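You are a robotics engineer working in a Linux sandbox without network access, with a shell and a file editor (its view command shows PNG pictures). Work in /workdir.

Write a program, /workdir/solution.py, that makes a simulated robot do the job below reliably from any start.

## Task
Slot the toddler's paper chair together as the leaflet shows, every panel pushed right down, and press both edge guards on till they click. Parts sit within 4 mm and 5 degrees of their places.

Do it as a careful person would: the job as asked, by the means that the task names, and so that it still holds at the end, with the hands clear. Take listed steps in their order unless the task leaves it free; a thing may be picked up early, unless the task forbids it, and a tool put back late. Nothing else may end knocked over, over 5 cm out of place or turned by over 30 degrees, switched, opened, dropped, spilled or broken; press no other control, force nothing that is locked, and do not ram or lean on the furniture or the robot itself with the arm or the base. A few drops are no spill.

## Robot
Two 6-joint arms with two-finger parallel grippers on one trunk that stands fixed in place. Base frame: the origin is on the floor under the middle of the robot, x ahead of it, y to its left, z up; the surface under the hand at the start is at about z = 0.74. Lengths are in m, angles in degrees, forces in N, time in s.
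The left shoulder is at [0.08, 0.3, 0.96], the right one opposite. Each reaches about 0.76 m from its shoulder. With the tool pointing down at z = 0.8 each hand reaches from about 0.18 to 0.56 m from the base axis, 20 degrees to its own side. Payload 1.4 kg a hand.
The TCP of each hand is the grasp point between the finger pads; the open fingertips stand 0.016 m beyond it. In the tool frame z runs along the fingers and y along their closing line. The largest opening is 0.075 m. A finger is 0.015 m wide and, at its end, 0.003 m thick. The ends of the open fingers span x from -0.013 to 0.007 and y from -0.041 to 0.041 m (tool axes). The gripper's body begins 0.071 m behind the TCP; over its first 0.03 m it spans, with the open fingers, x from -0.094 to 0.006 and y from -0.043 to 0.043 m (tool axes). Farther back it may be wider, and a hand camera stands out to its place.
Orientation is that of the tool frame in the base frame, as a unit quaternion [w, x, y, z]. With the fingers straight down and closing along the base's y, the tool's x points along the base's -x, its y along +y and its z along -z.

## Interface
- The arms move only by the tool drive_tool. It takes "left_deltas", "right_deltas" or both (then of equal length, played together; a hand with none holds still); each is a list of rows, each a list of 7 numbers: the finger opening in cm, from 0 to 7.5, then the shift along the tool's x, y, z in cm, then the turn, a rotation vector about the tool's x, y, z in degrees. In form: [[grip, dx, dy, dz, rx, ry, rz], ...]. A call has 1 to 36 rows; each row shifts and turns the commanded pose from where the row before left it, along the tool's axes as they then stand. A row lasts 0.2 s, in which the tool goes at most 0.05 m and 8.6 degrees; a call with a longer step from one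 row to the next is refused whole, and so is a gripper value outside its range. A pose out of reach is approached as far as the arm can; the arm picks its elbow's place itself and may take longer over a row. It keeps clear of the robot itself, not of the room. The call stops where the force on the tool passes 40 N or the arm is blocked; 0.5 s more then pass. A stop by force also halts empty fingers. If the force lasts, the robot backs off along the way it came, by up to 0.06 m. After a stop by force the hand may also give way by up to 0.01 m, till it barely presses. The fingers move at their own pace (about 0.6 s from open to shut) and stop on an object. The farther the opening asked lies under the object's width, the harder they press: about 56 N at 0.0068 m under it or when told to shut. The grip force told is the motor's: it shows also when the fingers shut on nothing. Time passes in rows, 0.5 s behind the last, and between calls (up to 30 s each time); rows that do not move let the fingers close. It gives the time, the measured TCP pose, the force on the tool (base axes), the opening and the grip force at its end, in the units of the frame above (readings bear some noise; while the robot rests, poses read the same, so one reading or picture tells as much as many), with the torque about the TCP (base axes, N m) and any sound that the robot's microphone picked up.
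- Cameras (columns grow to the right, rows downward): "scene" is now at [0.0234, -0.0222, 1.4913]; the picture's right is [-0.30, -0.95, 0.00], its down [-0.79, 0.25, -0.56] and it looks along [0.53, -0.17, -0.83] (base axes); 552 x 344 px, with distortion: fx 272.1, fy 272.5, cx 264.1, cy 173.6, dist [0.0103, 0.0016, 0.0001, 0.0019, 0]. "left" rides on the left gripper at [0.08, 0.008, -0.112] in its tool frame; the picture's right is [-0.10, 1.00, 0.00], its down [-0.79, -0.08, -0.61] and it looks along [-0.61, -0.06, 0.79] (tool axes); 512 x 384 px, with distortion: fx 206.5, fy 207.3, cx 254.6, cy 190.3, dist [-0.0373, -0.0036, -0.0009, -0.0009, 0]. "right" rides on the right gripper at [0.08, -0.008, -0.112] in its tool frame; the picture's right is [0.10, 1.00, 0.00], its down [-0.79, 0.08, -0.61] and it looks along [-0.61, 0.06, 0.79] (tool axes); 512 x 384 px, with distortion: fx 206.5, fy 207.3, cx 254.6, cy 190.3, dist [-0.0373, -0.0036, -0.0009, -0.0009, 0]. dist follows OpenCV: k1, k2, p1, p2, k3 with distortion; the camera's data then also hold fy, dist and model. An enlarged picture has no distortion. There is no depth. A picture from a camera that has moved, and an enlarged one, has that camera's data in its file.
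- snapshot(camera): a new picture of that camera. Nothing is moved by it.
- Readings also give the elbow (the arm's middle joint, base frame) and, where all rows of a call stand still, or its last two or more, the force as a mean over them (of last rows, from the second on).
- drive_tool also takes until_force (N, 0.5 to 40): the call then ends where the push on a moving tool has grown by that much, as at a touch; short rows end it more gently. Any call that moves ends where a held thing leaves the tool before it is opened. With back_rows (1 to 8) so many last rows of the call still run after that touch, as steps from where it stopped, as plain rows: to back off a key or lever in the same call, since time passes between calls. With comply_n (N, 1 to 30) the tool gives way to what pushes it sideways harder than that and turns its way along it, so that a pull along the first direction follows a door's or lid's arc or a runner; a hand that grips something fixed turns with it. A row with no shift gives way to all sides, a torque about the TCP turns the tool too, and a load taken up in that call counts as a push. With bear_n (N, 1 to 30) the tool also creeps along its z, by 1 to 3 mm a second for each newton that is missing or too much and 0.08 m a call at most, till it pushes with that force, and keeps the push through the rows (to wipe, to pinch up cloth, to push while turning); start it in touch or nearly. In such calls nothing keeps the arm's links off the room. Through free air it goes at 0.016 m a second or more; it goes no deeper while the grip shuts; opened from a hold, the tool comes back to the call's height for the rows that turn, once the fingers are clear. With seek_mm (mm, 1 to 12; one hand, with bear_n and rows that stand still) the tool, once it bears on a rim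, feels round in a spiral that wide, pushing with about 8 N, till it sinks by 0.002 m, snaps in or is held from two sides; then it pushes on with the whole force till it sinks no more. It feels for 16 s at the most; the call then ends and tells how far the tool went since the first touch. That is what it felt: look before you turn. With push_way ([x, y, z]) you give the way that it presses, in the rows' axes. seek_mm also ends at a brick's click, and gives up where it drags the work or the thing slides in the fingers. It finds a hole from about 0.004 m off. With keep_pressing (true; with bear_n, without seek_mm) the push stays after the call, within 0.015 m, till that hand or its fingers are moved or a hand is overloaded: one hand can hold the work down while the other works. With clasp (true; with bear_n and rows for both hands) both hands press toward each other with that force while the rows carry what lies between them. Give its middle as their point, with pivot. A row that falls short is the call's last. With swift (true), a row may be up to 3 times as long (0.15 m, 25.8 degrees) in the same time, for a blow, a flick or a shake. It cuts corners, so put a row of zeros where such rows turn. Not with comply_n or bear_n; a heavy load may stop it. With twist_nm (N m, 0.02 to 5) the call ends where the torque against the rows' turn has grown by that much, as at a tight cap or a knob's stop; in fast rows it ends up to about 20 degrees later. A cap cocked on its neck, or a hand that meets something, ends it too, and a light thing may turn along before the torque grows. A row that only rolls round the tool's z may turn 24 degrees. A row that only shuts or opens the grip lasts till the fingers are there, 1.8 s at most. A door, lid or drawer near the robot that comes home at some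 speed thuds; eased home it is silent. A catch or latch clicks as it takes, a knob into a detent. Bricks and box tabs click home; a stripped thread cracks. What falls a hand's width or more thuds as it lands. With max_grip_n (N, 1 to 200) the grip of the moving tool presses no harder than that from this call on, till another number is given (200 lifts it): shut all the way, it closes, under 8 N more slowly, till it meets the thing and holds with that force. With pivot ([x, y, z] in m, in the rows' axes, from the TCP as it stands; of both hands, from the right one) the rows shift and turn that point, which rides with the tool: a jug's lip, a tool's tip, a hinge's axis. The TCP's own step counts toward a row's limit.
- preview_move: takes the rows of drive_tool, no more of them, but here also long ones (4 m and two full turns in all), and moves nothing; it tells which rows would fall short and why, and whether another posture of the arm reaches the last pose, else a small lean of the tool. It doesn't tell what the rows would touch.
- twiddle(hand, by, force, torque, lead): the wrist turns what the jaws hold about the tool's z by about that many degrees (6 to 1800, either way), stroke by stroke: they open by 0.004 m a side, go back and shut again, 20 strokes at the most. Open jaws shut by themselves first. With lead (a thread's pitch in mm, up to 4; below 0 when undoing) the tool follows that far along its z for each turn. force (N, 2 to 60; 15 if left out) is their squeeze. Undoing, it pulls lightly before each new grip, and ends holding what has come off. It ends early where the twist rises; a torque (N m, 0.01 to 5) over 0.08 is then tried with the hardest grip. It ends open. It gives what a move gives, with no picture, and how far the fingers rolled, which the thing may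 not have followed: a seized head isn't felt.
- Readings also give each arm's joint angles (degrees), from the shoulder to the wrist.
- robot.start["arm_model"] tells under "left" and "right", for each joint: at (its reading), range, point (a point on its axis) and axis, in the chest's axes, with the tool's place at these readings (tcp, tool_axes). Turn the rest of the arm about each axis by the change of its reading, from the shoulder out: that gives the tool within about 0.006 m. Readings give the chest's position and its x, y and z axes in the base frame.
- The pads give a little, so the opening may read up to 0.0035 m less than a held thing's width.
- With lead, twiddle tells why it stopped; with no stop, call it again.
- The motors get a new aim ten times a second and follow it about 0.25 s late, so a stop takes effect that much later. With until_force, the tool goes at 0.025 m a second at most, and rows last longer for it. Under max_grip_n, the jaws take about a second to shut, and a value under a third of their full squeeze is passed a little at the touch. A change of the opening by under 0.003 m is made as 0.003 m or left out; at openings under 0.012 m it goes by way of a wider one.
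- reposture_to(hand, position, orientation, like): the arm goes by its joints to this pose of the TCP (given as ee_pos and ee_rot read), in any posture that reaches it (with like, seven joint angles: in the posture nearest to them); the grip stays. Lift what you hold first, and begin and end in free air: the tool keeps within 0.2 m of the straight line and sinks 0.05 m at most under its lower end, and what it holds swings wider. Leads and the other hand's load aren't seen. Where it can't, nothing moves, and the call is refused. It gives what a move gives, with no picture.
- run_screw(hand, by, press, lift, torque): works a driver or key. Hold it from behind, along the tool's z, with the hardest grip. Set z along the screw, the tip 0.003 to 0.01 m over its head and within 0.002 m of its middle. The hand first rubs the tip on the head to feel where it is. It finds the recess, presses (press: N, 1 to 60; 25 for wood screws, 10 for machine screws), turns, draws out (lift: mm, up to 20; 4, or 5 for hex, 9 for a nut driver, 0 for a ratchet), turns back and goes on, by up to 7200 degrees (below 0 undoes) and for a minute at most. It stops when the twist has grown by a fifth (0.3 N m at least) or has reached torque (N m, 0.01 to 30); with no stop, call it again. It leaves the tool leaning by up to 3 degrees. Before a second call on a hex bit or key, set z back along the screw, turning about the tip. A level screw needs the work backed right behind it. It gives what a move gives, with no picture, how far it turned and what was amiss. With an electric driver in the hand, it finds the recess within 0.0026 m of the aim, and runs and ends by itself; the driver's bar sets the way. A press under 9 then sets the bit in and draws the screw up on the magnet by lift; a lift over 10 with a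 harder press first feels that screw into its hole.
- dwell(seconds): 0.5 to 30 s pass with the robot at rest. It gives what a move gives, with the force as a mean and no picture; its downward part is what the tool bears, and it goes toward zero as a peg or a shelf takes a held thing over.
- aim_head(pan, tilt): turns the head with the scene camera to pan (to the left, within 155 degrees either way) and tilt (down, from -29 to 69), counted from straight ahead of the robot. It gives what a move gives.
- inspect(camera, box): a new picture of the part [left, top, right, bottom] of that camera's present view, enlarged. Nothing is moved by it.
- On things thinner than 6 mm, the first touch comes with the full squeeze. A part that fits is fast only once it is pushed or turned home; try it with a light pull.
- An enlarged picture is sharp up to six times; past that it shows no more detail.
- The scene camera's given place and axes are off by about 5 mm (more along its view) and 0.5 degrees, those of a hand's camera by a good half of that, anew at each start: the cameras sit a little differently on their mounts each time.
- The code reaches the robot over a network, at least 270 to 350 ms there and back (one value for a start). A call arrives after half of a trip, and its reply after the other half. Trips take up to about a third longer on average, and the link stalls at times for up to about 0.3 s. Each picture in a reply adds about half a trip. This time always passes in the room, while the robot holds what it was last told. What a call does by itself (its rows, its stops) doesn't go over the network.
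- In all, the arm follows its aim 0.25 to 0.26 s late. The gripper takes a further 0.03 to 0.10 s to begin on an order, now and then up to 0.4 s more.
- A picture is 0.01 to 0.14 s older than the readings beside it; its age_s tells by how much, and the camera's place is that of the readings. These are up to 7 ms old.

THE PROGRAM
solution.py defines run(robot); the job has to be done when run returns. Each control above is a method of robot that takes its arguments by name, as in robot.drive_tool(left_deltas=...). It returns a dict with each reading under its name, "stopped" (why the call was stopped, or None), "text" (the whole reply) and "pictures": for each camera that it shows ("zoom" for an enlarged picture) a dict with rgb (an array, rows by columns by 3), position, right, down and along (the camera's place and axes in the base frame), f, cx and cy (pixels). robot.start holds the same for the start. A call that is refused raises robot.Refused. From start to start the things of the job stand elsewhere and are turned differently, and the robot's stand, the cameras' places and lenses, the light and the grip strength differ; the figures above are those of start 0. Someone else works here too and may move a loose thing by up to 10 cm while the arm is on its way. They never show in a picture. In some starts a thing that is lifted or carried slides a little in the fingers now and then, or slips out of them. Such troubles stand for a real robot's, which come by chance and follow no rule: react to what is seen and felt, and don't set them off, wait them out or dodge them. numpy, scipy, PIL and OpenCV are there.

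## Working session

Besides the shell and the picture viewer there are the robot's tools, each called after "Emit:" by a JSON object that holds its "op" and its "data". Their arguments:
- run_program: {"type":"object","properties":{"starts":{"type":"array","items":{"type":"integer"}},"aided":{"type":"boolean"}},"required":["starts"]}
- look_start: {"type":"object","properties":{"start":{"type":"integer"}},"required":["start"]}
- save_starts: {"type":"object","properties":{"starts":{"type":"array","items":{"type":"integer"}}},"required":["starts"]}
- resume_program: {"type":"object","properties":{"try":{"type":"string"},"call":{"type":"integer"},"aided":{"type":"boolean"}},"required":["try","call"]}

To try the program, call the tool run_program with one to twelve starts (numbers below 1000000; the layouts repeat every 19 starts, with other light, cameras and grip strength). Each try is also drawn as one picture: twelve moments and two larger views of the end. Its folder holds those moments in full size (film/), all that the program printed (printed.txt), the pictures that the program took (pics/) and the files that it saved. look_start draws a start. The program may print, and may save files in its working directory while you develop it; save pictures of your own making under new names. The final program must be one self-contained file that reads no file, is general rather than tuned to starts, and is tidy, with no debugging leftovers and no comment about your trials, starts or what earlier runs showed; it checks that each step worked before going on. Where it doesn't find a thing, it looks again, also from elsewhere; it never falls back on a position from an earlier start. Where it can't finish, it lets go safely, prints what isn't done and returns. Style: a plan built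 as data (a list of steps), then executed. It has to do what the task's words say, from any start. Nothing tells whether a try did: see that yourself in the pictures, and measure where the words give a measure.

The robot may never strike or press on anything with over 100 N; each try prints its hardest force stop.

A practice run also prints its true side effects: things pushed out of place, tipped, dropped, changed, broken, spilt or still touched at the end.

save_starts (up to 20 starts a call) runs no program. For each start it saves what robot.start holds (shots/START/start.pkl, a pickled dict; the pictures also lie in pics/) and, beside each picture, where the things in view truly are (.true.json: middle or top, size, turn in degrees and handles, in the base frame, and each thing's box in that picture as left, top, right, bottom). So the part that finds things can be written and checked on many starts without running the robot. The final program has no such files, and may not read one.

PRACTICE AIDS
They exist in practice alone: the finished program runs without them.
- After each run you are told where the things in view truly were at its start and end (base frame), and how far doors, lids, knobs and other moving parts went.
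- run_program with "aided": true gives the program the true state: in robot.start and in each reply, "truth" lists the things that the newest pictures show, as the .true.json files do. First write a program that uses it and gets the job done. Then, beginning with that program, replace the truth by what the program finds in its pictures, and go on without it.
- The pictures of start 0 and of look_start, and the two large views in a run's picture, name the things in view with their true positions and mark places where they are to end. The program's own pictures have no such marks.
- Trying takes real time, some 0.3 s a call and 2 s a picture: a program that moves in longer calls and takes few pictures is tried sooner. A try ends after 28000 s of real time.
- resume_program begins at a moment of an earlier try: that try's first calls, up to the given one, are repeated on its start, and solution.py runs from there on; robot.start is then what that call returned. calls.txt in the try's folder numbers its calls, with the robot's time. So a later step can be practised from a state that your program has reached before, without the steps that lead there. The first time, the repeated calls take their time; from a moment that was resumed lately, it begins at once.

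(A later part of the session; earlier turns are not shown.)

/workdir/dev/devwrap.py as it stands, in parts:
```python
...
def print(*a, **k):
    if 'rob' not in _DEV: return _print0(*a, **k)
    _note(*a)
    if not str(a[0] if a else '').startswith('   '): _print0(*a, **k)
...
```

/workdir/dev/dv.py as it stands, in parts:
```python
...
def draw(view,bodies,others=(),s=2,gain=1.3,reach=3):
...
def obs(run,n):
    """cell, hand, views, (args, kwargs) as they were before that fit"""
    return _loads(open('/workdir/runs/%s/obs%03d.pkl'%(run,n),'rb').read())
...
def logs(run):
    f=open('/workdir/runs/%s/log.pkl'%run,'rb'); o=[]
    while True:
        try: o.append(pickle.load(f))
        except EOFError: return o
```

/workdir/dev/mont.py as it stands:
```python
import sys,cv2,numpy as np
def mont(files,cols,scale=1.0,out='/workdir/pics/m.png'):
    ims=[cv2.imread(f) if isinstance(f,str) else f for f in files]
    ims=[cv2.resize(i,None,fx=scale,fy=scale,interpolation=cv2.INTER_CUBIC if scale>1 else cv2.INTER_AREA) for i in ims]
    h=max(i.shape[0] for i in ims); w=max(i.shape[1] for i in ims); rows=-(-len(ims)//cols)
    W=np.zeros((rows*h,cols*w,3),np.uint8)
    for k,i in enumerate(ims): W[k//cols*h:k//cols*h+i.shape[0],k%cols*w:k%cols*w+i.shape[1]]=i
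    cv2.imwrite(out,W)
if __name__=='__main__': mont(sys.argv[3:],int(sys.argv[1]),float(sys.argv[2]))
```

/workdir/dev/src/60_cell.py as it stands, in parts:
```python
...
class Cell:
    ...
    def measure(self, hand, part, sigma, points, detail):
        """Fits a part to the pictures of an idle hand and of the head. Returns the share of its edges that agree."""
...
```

View /workdir/runs/015_start45/film.png

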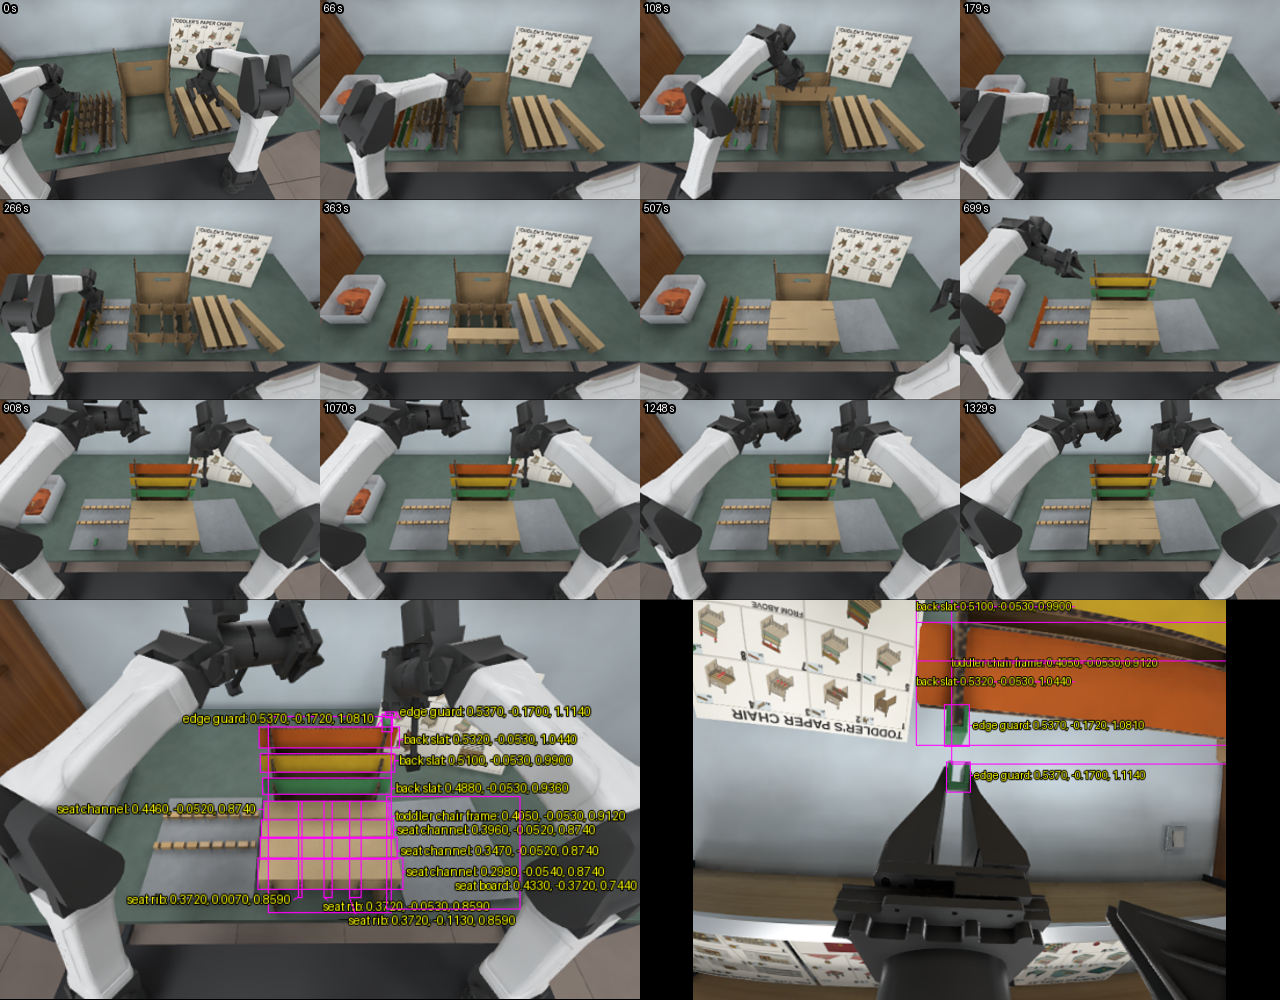

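```bash
cd /workdir/dev; python3 - <<'E'
from dv import *
L=logs('015_start45')
for l in L:
    if 608<=l[0]<=630:
        r=l[3]
        print(l[0],l[1],len(l[2].get('right_deltas',[])),r.get('heard'),r.get('right_ee_pos'),r.get('right_contact_force'),r.get('right_opening'),[ (t['centre'],t.get('yaw'),t.get('tilt')) for t in r.get('truth') or [] if 'guard' in t['name'] and t['centre'][2]>1])
print([l[3]['text'] for l in L if l[0]==617][0][-500:])
print([t for l in L if l[0]==623 for t in l[3]['truth'] if 'guard' in t['name'] or 'frame' in t['name']])
E
```

```text
608 drive_tool 1 None [0.5316, -0.1708, 1.1014] [0.4, 0.3, 1.0] 0.0122 [([0.534, -0.17, 1.097], 89.0, 2)]
609 drive_tool 1 None [0.5316, -0.1712, 1.1014] [1.1, 0.0, -0.5] 0.0122 [([0.534, -0.171, 1.097], 89.0, 2)]
610 drive_tool 1 None [0.531, -0.1728, 1.0872] [2.2, 0.6, 0.7] 0.0122 [([0.533, -0.171, 1.082], 89.0, 2)]
611 snapshot 0 None None None None [([0.533, -0.171, 1.082], 89.0, 2)]
612 inspect 0 None None None None [([0.533, -0.171, 1.082], 89.0, 2)]
613 inspect 0 None None None None [([0.533, -0.171, 1.082], 89.0, 2)]
614 drive_tool 11 None [0.5312, -0.1731, 1.0864] [0.1, -0.1, 0.3] 0.0122 [([0.533, -0.171, 1.082], 89.0, 3)]
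615 drive_tool 13 None [0.5312, -0.1727, 1.0864] [0.0, -0.5, 0.2] 0.0122 [([0.533, -0.171, 1.082], 89.0, 2)]
616 drive_tool 17 None [0.5314, -0.1722, 1.0863] [-0.1, -0.2, -0.1] 0.0122 [([0.533, -0.171, 1.082], 89.0, 2)]
617 drive_tool 19 snap [0.5307, -0.1721, 1.0856] [0.6, 0.2, 0.8] 0.0122 [([0.533, -0.172, 1.081], 89.0, 1)]
618 drive_tool 21 None [0.5307, -0.1717, 1.0852] [0.4, 0.3, 3.5] 0.0122 [([0.533, -0.172, 1.081], 89.0, 0)]
619 drive_tool 1 None [0.5312, -0.1719, 1.0822] [0.7, 0.4, 0.1] 0.0322 [([0.533, -0.172, 1.081], 89.0, 0)]
620 drive_tool 2 None [0.5318, -0.1721, 1.1184] [-0.7, -0.5, -0.1] 0.0322 [([0.533, -0.172, 1.081], 89.0, 0)]
621 snapshot 0 None None None None [([0.533, -0.172, 1.081], 89.0, 0)]
622 inspect 0 None None None None [([0.533, -0.172, 1.081], 89.0, 0)]
623 inspect 0 None None None None [([0.533, -0.172, 1.081], 89.0, 0)]
624 drive_tool 4 None [0.5313, -0.1715, 1.1803] [-1.0, -0.4, -1.0] 0.0322 [([0.533, -0.172, 1.081], 89.0, 0)]
625 drive_tool 0 None [0.5313, -0.1714, 1.1804] [-0.2, 0.3, 0.2] 0.0322 [([0.533, -0.172, 1.081], 89.0, 0)]
626 drive_tool 15 None [0.1986, -0.6027, 1.0155] [1.0, 0.0, 0.9] 0.0322 [([0.533, -0.172, 1.081], 89.0, 0)]
627 snapshot 0 None None None None [([0.533, -0.172, 1.081], 89.0, 0)]
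628 inspect 0 None None None None [([0.533, -0.172, 1.081], 89.0, 0)]
629 inspect 0 None None None None [([0.533, -0.172, 1.081], 89.0, 0)]
630 inspect 0 None None None None [([0.533, -0.172, 1.081], 89.0, 0)]
pos: [0.5307, -0.1721, 1.0856]
right_ee_rot: [0.447, 0.019, 0.894, -0.014]
right_contact_force: [0.6, 0.2, 0.8]
right_torque: [0.03, 0.36, -0.06]
right_opening: 0.0122
right_gripper_force: 56.4
right_joint angles: [20.2, 13.8, 0.0, 78.3, 36.9, 108.3, 13.8]
right_elbow: [0.1379, -0.271, 1.216]
right joints allow a turn about the tool's z of: [100.0, -130.0]
chest position: [-0.0, -0.0002, 0.96]
chest axes: [[1.0, 0.0, 0.0], [0.0, 1.0, 0.0], [0.0, 0.0, 1.0]]
head pan, tilt: [0.0, 53.1]
heard: snap
[{'name': 'toddler chair frame', 'centre': [0.403, -0.05, 0.912], 'size': [0.246, 0.297, 0.344], 'yaw': -91.0, 'tilt': 0, 'foot_top_z': [0.74, 1.084]}, {'name': 'edge guard', 'centre': [0.322, 0.276, 0.757], 'size': [0.013, 0.036, 0.017], 'yaw': -90.0, 'tilt': 0, 'foot_top_z': [0.749, 0.766]}, {'name': 'edge guard', 'centre': [0.533, -0.172, 1.081], 'size': [0.013, 0.036, 0.017], 'yaw': 89.0, 'tilt': 0, 'foot_top_z': [1.072, 1.089]}]
```

```bash
cd /workdir/dev; python3 - <<'E'
from dv import *
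ims=[]
for n in (380,391,404,602,613,623):
    cell,hand,views,(a,k)=obs('015_start45',n); it=iter(views); cell.hand_view=cell.head_view=lambda *a,**k:next(it)
    part=a[3]
    sg=SIDEWAYS_SPREAD if part.shape is GUARD else HELD_SLAT_SPREAD if part.on is cell.right else SEATED_SLAT_SPREAD
    cell.measure(hand,part,sg,a[0],a[2])
    ims+=[draw(v,cell.things,s=1.0) for v in views[:2]]
mont(ims,4)
E
```

```text
   measured 0.73 ['0.55/31', '0.77/48', '0.79/57']
   measured 0.81 ['0.86/51', '0.74/76', '0.85/55']
   measured 0.65 ['0.47/51', '0.59/83', '0.88/60']
   measured 1.0 ['1.00/20', '1.00/20', '0.00/0']
   measured 1.0 ['1.00/16', '1.00/16', '0.00/0']
   measured 0.89 ['1.00/38', '0.80/44', '0.90/29']
```

View /workdir/pics/m.png

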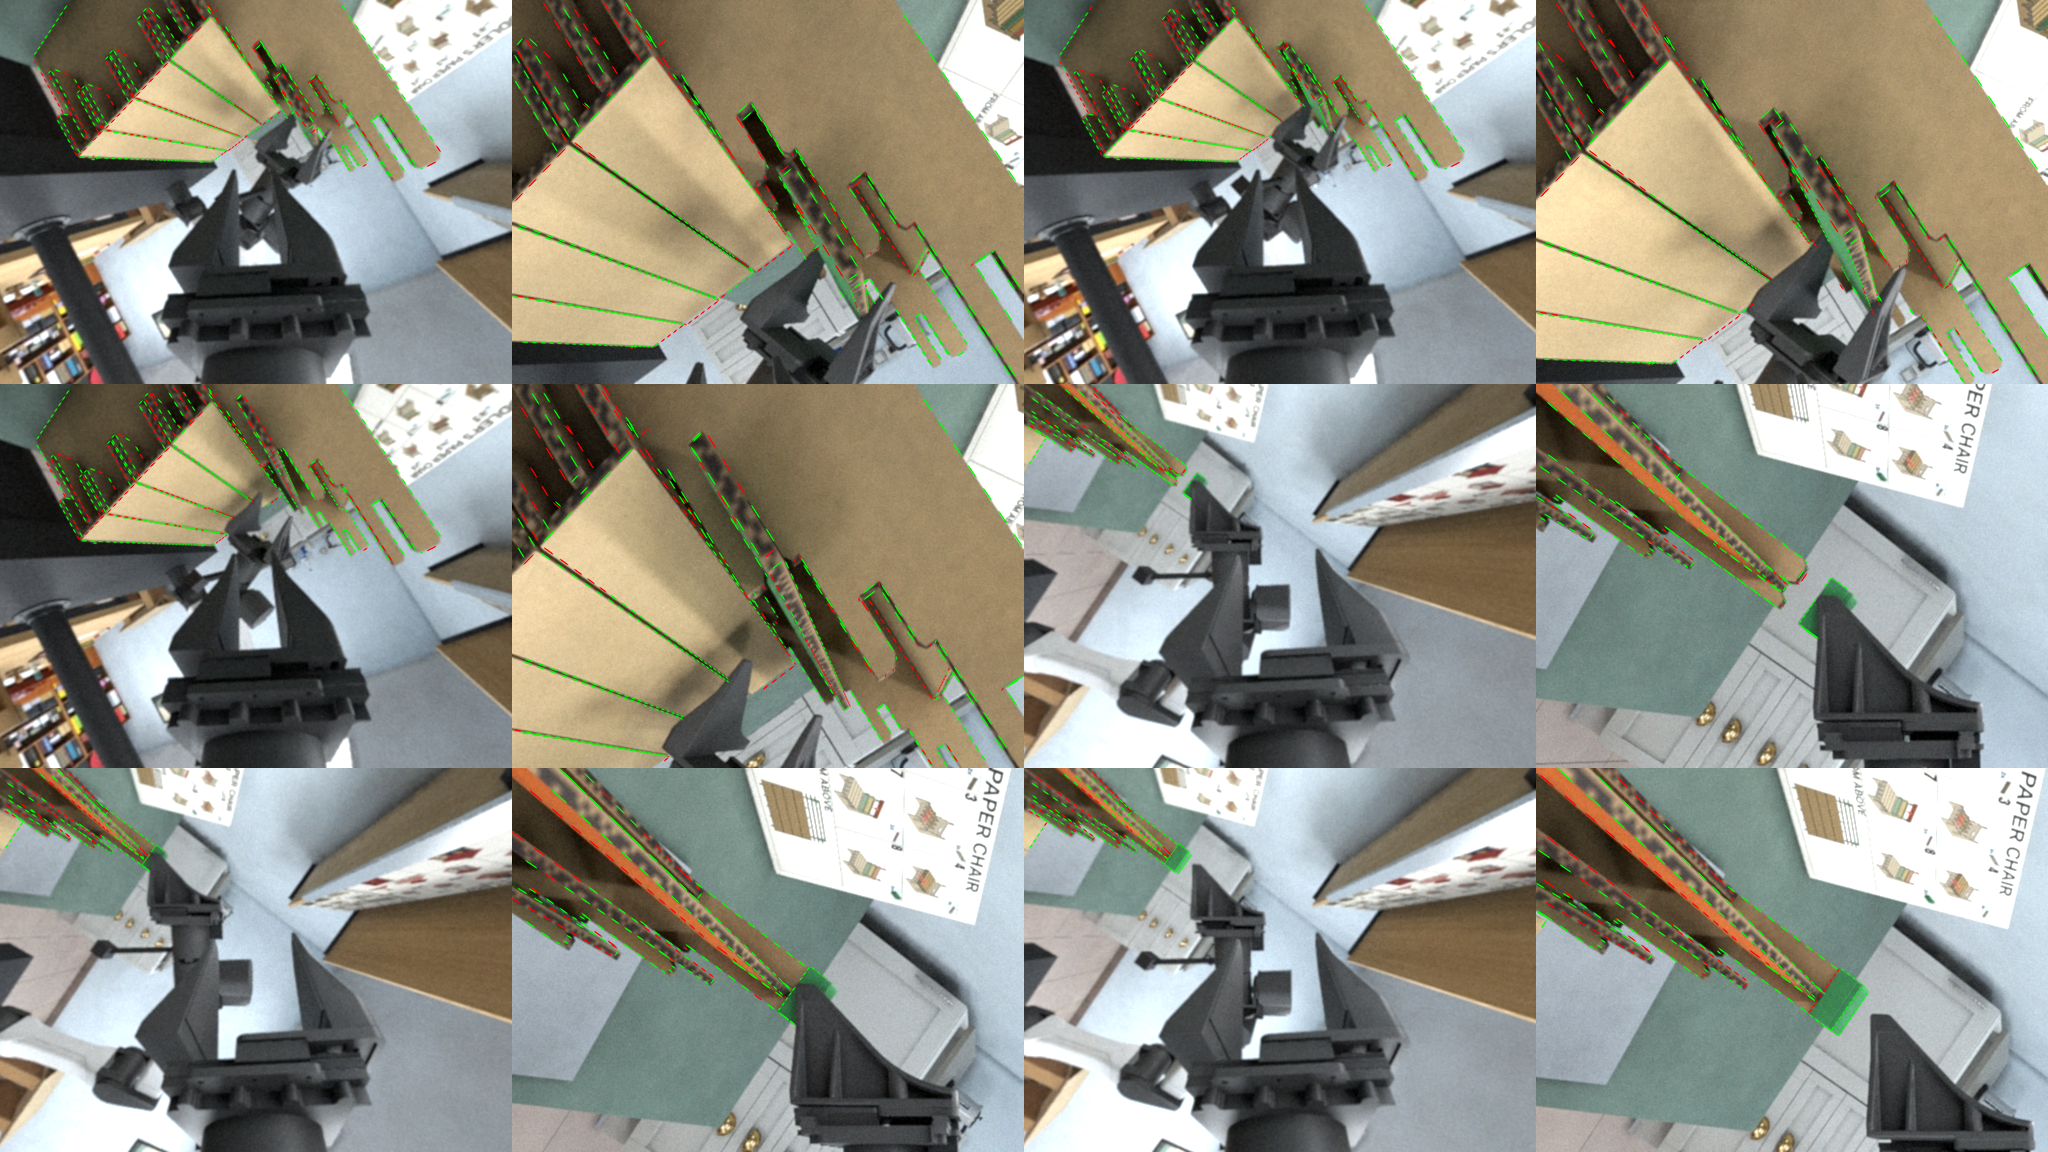

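View /workdir/start0/pics/000_scene.png

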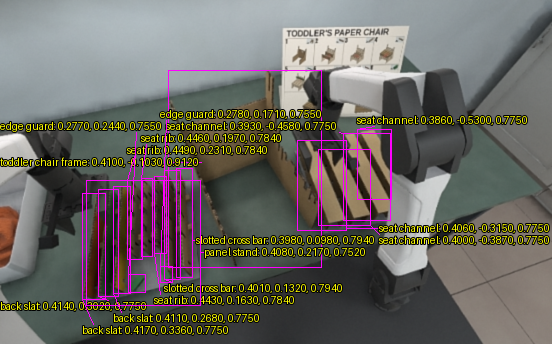

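```bash
cd /workdir/dev; python3 - <<'E'
from dv import *
ims=[]
for n in (678,689):
    cell,hand,views,(a,k)=obs('015_start45',n)
    ims+=[cv2.resize(np.clip(views[1].rgb[...,::-1]*1.3,0,255).astype('u1'),None,fx=1.8,fy=1.8,interpolation=cv2.INTER_CUBIC)]
mont(ims,2)
E
```

```text
(no output)
```

View /workdir/pics/m.png

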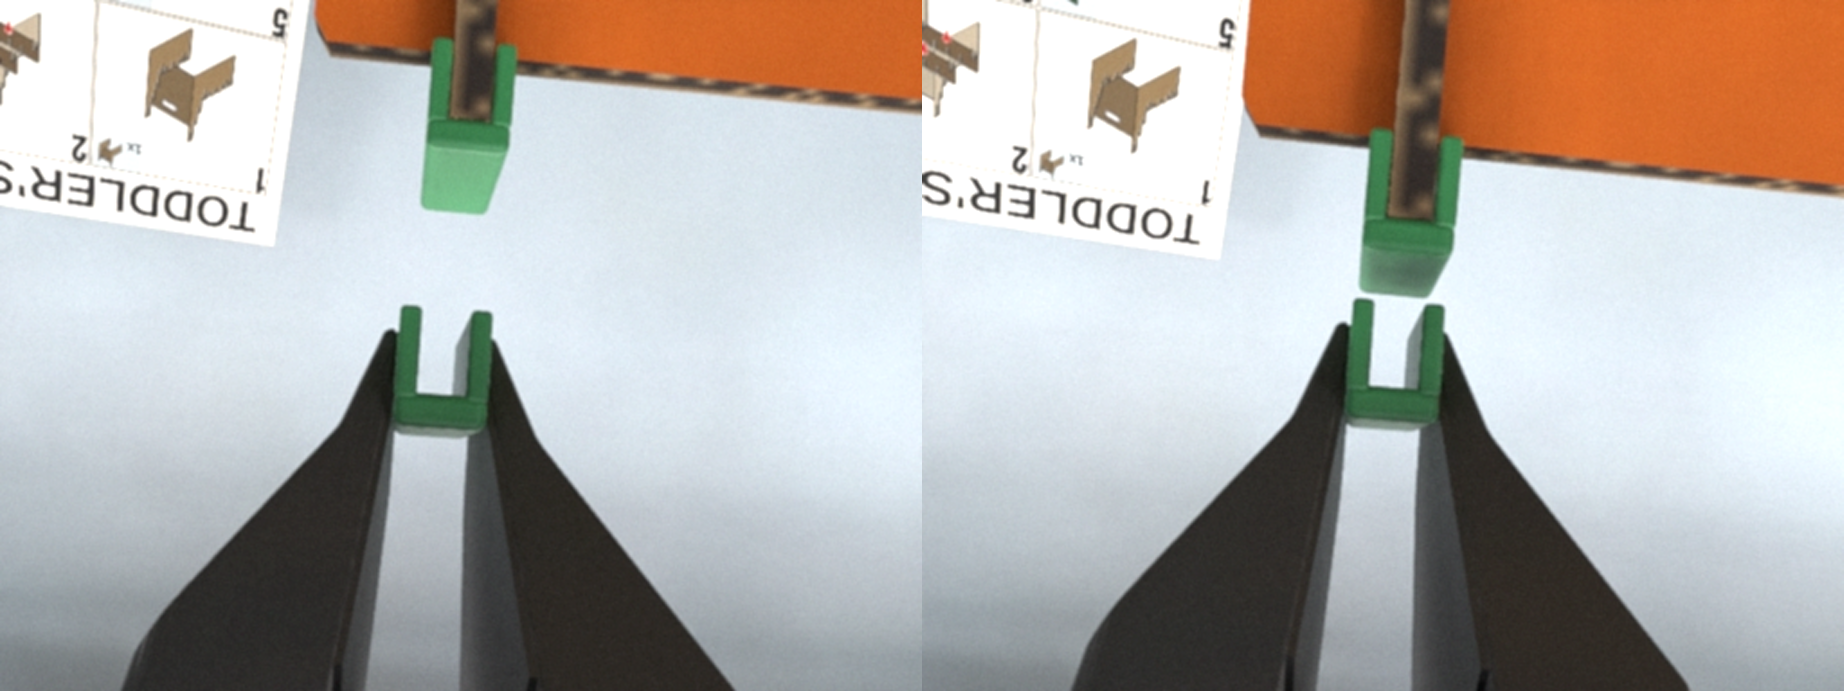

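```bash
cd /workdir/runs; cat 01[1-4]*/printed.txt | grep -v TRUE | sort | uniq -c | sort -rn | cut -c1-170 | head -40; grep -h "^call" 01[1-5]*/notes.txt | sed 's/call [0-9]* //; s/[0-9]\+/N/g' | sort | uniq -c | sort -rn | cut -c1-260 | head -20; cd ../dev; python3 - <<'E'
from dv import *
# jumps of true positions between consecutive calls while not near a hand
for run in sorted(glob.glob('/workdir/runs/01[1-4]*')):
    run=os.path.basename(run); L=logs(run); last={}; ee={}
    for l in L:
        r=l[3]
        for h in('left','right'):
            if h+'_ee_pos' in r: ee[h]=np.array(r[h+'_ee_pos'])
        if l[1] in('snapshot','inspect') and l[2].get('camera')=='scene' and r.get('truth'):
            for key in('frame','stand','board'):
                t=[t for t in r['truth'] if key in t['name']]
                if t:
                    c=np.array(t[0]['centre'])
                    if key in last and np.linalg.norm(c-last[key])>.012: print(run,l[0],key,(c-last[key]).round(3),t[0]['yaw'])
                    last[key]=c
E
```

```text
      7 channel: the right arm was stopped on its way: out of reach
      6 rear bar: the left arm was stopped on its way: out of reach
      6 guard: a guard is not found
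      5 guard: the guard is not where it was
      5 gave up on the red slat
      5 gave up on the guard
      5 channel: the channel cannot be reached
      4 red slat: the red slat is not found
      4 gave up on the channel
      3 right rib: the right rib cannot be reached
      3 right rib: the left arm was stopped on its way: out of reach
      3 red slat: the red slat is not in its place
      3 red slat: the red slat does not go into its slots
      3 middle rib: the left arm was stopped on its way: out of reach
      3 left rib: the left arm was stopped on its way: out of reach
      3 green slat: the left arm was stopped on its way: out of reach
      3 gave up on the green slat
      3 front bar: the left arm was stopped on its way: out of reach
      3 front bar: the front bar cannot be reached
      3 frame: the right arm was stopped on its way: out of reach
      3 
      2 yellow slat: the left arm was stopped on its way: out of reach
      2 red slat: the stand is not found
      2 red slat: the left arm was stopped on its way: out of reach
      2 guard: the frame is not found
      2 green slat: the right hand's camera does not show what it should
      2 green slat: the green slat does not go right down
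      2 gave up on the yellow slat
      2 gave up on the right rib
      2 gave up on the rear bar
      2 gave up on the front bar
      2 channel: the right hand's camera does not show what it should
      2 channel: the frame is not found
      2 channel: the channel is not where it was
      2 Traceback (most recent call last):
      2   File "solution.py", line 1078, in find
      2     raise Trouble(f"the {body.name} is not found")
      1 yellow slat: the yellow slat is not in its place
      1 yellow slat: the yellow slat is not found
      1 yellow slat: the frame is not where it was
     10 drive_tool ["stopped in row N (left hand): the force on the tool changed by as much as was asked; the commanded pose now lies on the row's line, as far along as the tool got"]
      4 drive_tool ['stops so far: N', 'stopped in row N (left hand): the arm was blocked (hand on something outside); the commanded pose is now the measured one']
      3 drive_tool ['heard: thud, thud']
      2 drive_tool ['stops so far: N', 'stopped in row N (right hand): the arm was blocked; the commanded pose is now the measured one']
      1 drive_tool ['the left forearm leant on something, up to N N', "stopped in row N (left hand): the force on the tool changed by as much as was asked; the commanded pose now lies on the row's line, as far along as the tool got"]
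      1 drive_tool ['stops so far: N, the hardest at N N', 'stopped in row N (left hand): the force on the tool passed its limit at N N (the readings are from after the stop); the commanded pose is now the measured one']
      1 drive_tool ['stops so far: N']
      1 drive_tool ['stops so far: N', 'stopped in row N (left hand): the held thing left the tool; the commanded pose is now the measured one']
      1 drive_tool ['heard: thud, thud, thud, thud', 'stops so far: N']
      1 drive_tool ['heard: thud, thud', 'stops so far: N']
      1 drive_tool ['heard: thud']
      1 drive_tool ['heard: thud', 'stops so far: N']
      1 drive_tool ['heard: snap']
011_start25 35 frame [ 0.016 -0.001  0.   ] -83.0
012_start1 26 frame [-0.129  0.023  0.   ] -85.0
012_start1 51 frame [-0.012  0.     0.   ] -81.0
012_start13 29 frame [-0.049  0.009  0.   ] -96.0
012_start5 27 frame [-0.029  0.016  0.   ] -88.0
012_start9 27 frame [-0.126 -0.007  0.   ] -86.0
012_start9 50 frame [-0.039 -0.001  0.   ] -89.0
014_start39 27 frame [-0.13   0.023  0.   ] -85.0
014_start39 55 frame [-0.023 -0.001  0.   ] -85.0
014_start41 708 frame [-0.094  0.351  0.073] 43.0
014_start41 720 frame [ 0.101  0.038 -0.072] 83.0
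014_start45 29 frame [-0.037  0.002  0.   ] -91.0
014_start52 28 frame [-0.064  0.001  0.   ] -90.0
```

```bash
cd /workdir/runs; grep -n "not where it was\|left the tool\|slipped\|does not show\|met something\|did not close" 01[1-5]*/notes.txt | cut -c1-170; cd ../dev; python3 - <<'E'
from dv import *
# single things that jump between two consecutive calls while both hands are far from them
for run in sorted(glob.glob('/workdir/runs/01[1-4]*')):
    run=os.path.basename(run); L=logs(run); seen=[]; ee=[]
    for l in L:
        r=l[3]
        for h in('left','right'):
            if h+'_ee_pos' in r: ee.append((l[0],np.array(r[h+'_ee_pos']),r[h+'_gripper_force']))
        if l[1] in('snapshot','inspect') and r.get('truth'):
            for t in r['truth']:
                c=np.array(t['centre'])
                if c[2]<.82 and 'frame' not in t['name'] and l[0]>12 and not any(n==t['name'] and np.linalg.norm(c-d)<.012 for n,d in seen) and not any(np.linalg.norm(c-e)<.15 and f>10 for k,e,f in ee[-4:]):
                    print(run,l[0],t['name'],c,t.get('yaw'),t.get('tilt'))
                seen.append((t['name'],c))
E
```

```text
011_start24/notes.txt:71:channel: the right hand's camera does not show what it should
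011_start25/notes.txt:77:channel: the right hand's camera does not show what it should
011_start25/notes.txt:100:channel: the channel is not where it was
011_start27/notes.txt:117:green slat: the right hand's camera does not show what it should
011_start27/notes.txt:119:green slat: the right hand's camera does not show what it should
014_start39/notes.txt:51:right rib: the right rib is not where it was
014_start39/notes.txt:227:guard: the guard is not where it was
014_start39/notes.txt:233:guard: the guard is not where it was
014_start39/notes.txt:238:guard: the guard is not where it was
014_start41/notes.txt:161:green slat: the left hand's camera does not show what it should
014_start41/notes.txt:277:call 718 drive_tool ['stops so far: 4', 'stopped in row 3 (left hand): the held thing left the tool; the commanded pose is now the measured one'
014_start45/notes.txt:103:channel: the channel is not where it was
014_start45/notes.txt:181:yellow slat: the frame is not where it was
014_start45/notes.txt:204:red slat: the right hand's camera does not show what it should
014_start45/notes.txt:221:guard: the left hand's camera does not show what it should
014_start45/notes.txt:227:guard: the guard is not where it was
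014_start45/notes.txt:232:guard: the guard is not where it was
011_start20 50 panel stand [0.545 0.239 0.752] -93.0 0
011_start20 113 seat rib [ 0.541 -0.086  0.775] -21.0 0
011_start20 147 seat rib [ 0.566 -0.028  0.775] -21.0 0
011_start24 144 seat board [ 0.49  -0.285  0.744] -90.0 0
011_start24 189 panel stand [0.494 0.381 0.752] -104.0 0
011_start25 86 seat board [ 0.454 -0.331  0.744] -94.0 0
011_start25 277 seat channel [ 0.467 -0.288  0.775] -4.0 0
011_start27 82 seat board [ 0.397 -0.249  0.744] -87.0 0
011_start27 341 orange t-shirt [0.521 0.768 0.776] None None
012_start1 14 seat board [ 0.563 -0.451  0.744] -91.0 0
012_start5 14 panel stand [0.494 0.381 0.752] -104.0 0
012_start9 14 seat board [ 0.552 -0.448  0.744] -99.0 0
014_start39 14 seat board [ 0.563 -0.451  0.744] -91.0 0
014_start39 616 edge guard [-0.227 -0.019  0.067] -136.0 58
014_start39 617 edge guard [-0.317  0.085  0.011] -37.0 168
014_start41 55 seat board [ 0.379 -0.223  0.744] -90.0 0
014_start41 566 orange t-shirt [0.521 0.818 0.776] None None
014_start41 704 back slat [0.552 0.108 0.743] -84.0 90
014_start41 708 back slat [0.371 0.326 0.743] -19.0 90
014_start41 708 back slat [0.572 0.116 0.743] -77.0 90
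014_start41 708 edge guard [0.025 0.802 0.008] 49.0 0
014_start41 720 edge guard [0.247 0.65  0.746] -75.0 90
014_start45 231 seat channel [ 0.449 -0.3    0.775] 4.0 0
014_start45 339 orange t-shirt [0.571 0.668 0.776] None None
014_start45 459 back slat [ 0.716 -0.22   0.743] 47.0 90
014_start52 112 seat board [ 0.497 -0.358  0.744] -90.0 0
014_start52 477 back slat [0.668 0.019 0.743] -85.0 90
```

```bash
cd /workdir/runs; sed -n 44,62p 014_start39/notes.txt | cut -c1-170; sed -n 99,108p 014_start45/notes.txt | cut -c1-170; cd ../dev; python3 - <<'E'
from dv import *
for run,key,ns in(('014_start39','rib',(20,112,119,120,121,130)),('014_start45','chann',(20,222,231,240)),('011_start25','chann',(20,260,277))):
  L=logs(run)
  for n in ns:
    l=[l for l in L if l[0]>=n and l[3].get('truth') and l[1] in('snapshot','inspect')][0]
    print(run,l[0],l[2].get('camera'),[(t['centre'],t['yaw']) for t in l[3]['truth'] if key in t['name'] or 'stand' in t['name']])
E
```

```text
== checkpoint 2 call 120 clock 206.2 09:59:13
   #### 3 right rib
   grip 9 -25 55 0
obs 123 l hand 0.1 -1.5 -0.4 0.2 0.1 0.2 | hold  | all 0.68/406 0.80/361 part 0.63/57 0.93/72 | fr -0.7 0.7 
obs 127 l hand -0.8 0.2 0.6 0.0 -0.1 0.0 | hold  | all 0.68/410 0.75/325 part 0.63/70 0.86/43 | fr 0.1 -0.1 
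obs 132 l hand 0.6 0.3 -0.1 -0.0 0.2 0.1 | hold 0.2 -0.0 -0.0 -0.0 -0.1 -0.0 | all 0.65/338 0.71/276 part 0.60/55 0.79/24 | fr 0.1 -0.1 
obs 135 l hand -0.6 0.1 1.8 -0.3 0.1 0.5 | hold 0.1 0.6 0.2 0.1 -0.1 -0.0 | all 0.80/817 0.84/299 part 0.42/53 0.77/13 | fr 0.4 -0.2 
right rib: the right rib is not where it was
obs 147 l hand 0.4 -0.9 -0.7 0.1 0.1 0.2 | hold 0.7 1.7 0.4 -0.7 0.8 -0.0 | all 0.81/787 0.83/316 part 0.68/62 0.89/9 | fr 0.1 -0.4 
obs 154 l hand 0.1 -0.0 0.6 -0.1 -0.1 0.1 | hold -0.1 -1.3 -0.3 -0.5 -0.3 -0.7 | all 0.82/732 0.88/296 part 0.72/32 0.83/12 | fr 0.0 0.2 -
   lowered 75 [-0.6  1.6 71.6  0.6 -0.1  0. ]
   lowered 56 [ 0.9  0.3 58.3  0.1 -0.1  0.1]
   lowered 40 [ 0.3 -0.  38.6 -0.2 -0.   0. ]
   lowered 21 [-0.9 -3.  28.2 -0.7 -0.2 -0.2]
obs 165 l hand -0.6 0.5 0.8 -0.0 0.0 0.1 | hold -0.0 -0.2 -0.2 -0.1 0.0 -0.0 | all 0.77/529 0.87/318 part 0.37/38 0.64/25 | fr -0.1 0.2 
   lowered 40 [-0.5 -0.3 40.8 -0.   0.1  0.1]
   lowered 21 [ 0.5 -0.8 23.1 -0.5 -0.3  0.1]
   lowered -1 [ 0.7  0.4  1.7 -0.4 -0.4 -0.2]
obs 176 l hand -0.4 0.9 0.9 -0.1 0.0 -0.0 | hold  | all 0.71/581 0.81/359 part 0.00/0 0.00/0 | fr 0.3 1.0 -
== checkpoint 6 call 229 clock 344.2 10:09:41
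   #### 7 channel
   grip 12 0 10 0
obs 232 r hand 0.4 0.9 -0.5 -0.0 0.0 -0.2 | hold  | all 0.76/331 0.66/516 part 0.68/50 0.26/145 | fr -0.1 0.2 
channel: the channel is not where it was
   grip 12 0 10 0
obs 243 r hand 0.1 -1.3 -0.4 0.0 -0.0 0.1 | hold  | all 0.84/308 0.85/620 part 1.00/56 0.95/150 | fr -0.3 -0.0
obs 246 r hand -0.1 -1.0 -0.2 -0.0 -0.0 0.1 | hold  | all 0.83/276 0.86/611 part 1.00/56 0.95/148 | fr -0.0 0.0 
obs 253 r hand 0.1 -0.6 -0.1 -0.1 0.0 -0.1 | hold 0.5 2.4 -1.0 -0.2 -0.1 0.1 | all 0.79/355 0.84/342 part 0.72/47 0.92/128 | fr -0.0 -0.0
obs 256 r hand 1.6 -0.8 -0.9 0.0 -0.0 -0.3 | hold -0.2 -1.2 0.6 -1.3 0.3 0.3 | all 0.69/469 0.79/449 part 0.78/49 0.90/86 | fr 0.1 -0.2 
014_start39 27 scene [([0.586, 0.254, 0.784], -3.0), ([0.584, 0.22, 0.784], -3.0), ([0.582, 0.186, 0.784], -3.0)]
014_start39 119 left [([0.586, 0.254, 0.784], -3.0), ([0.584, 0.22, 0.784], -3.0), ([0.582, 0.186, 0.784], -3.0), ([0.545, 0.239, 0.752], -93.0)]
014_start39 119 left [([0.586, 0.254, 0.784], -3.0), ([0.584, 0.22, 0.784], -3.0), ([0.582, 0.186, 0.784], -3.0), ([0.545, 0.239, 0.752], -93.0)]
014_start39 120 scene [([0.586, 0.254, 0.784], -3.0), ([0.584, 0.22, 0.784], -3.0), ([0.582, 0.186, 0.784], -3.0), ([0.545, 0.239, 0.752], -93.0)]
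014_start39 122 left [([0.586, 0.254, 0.784], -3.0), ([0.584, 0.22, 0.784], -3.0), ([0.582, 0.186, 0.784], -3.0), ([0.545, 0.239, 0.752], -93.0)]
014_start39 131 left [([0.586, 0.254, 0.784], -3.0), ([0.584, 0.22, 0.784], -3.0), ([0.58, 0.186, 0.878], -4.0), ([0.545, 0.239, 0.752], -93.0)]
014_start45 29 scene [([0.425, -0.264, 0.775], 4.0), ([0.43, -0.336, 0.775], 4.0), ([0.436, -0.408, 0.775], 4.0), ([0.408, -0.526, 0.774], -154.0)]
014_start45 228 right [([0.301, -0.047, 0.874], 89.0), ([0.43, -0.336, 0.775], 4.0), ([0.436, -0.408, 0.775], 4.0), ([0.408, -0.526, 0.774], -154.0)]
014_start45 231 right [([0.301, -0.047, 0.874], 89.0), ([0.449, -0.3, 0.775], 4.0), ([0.436, -0.408, 0.775], 4.0), ([0.408, -0.526, 0.774], -154.0)]
014_start45 240 scene [([0.301, -0.047, 0.874], 89.0), ([0.449, -0.3, 0.775], 4.0), ([0.436, -0.408, 0.775], 4.0), ([0.408, -0.526, 0.774], -154.0)]
011_start25 22 left [([0.41, -0.177, 0.771], 176.0), ([0.456, -0.295, 0.775], -4.0), ([0.451, -0.367, 0.775], -4.0), ([0.446, -0.439, 0.775], -4.0), ([0.439, 0.331, 0.752], -85.0)]
011_start25 260 right [([0.451, 0.001, 0.926], -79.0), ([0.5, 0.012, 0.874], 101.0), ([0.451, -0.367, 0.775], -4.0), ([0.446, -0.439, 0.775], -4.0)]
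011_start25 277 right [([0.453, 0.003, 0.874], -79.0), ([0.504, 0.012, 0.874], 101.0), ([0.467, -0.288, 0.775], -4.0), ([0.446, -0.439, 0.775], -4.0)]
```

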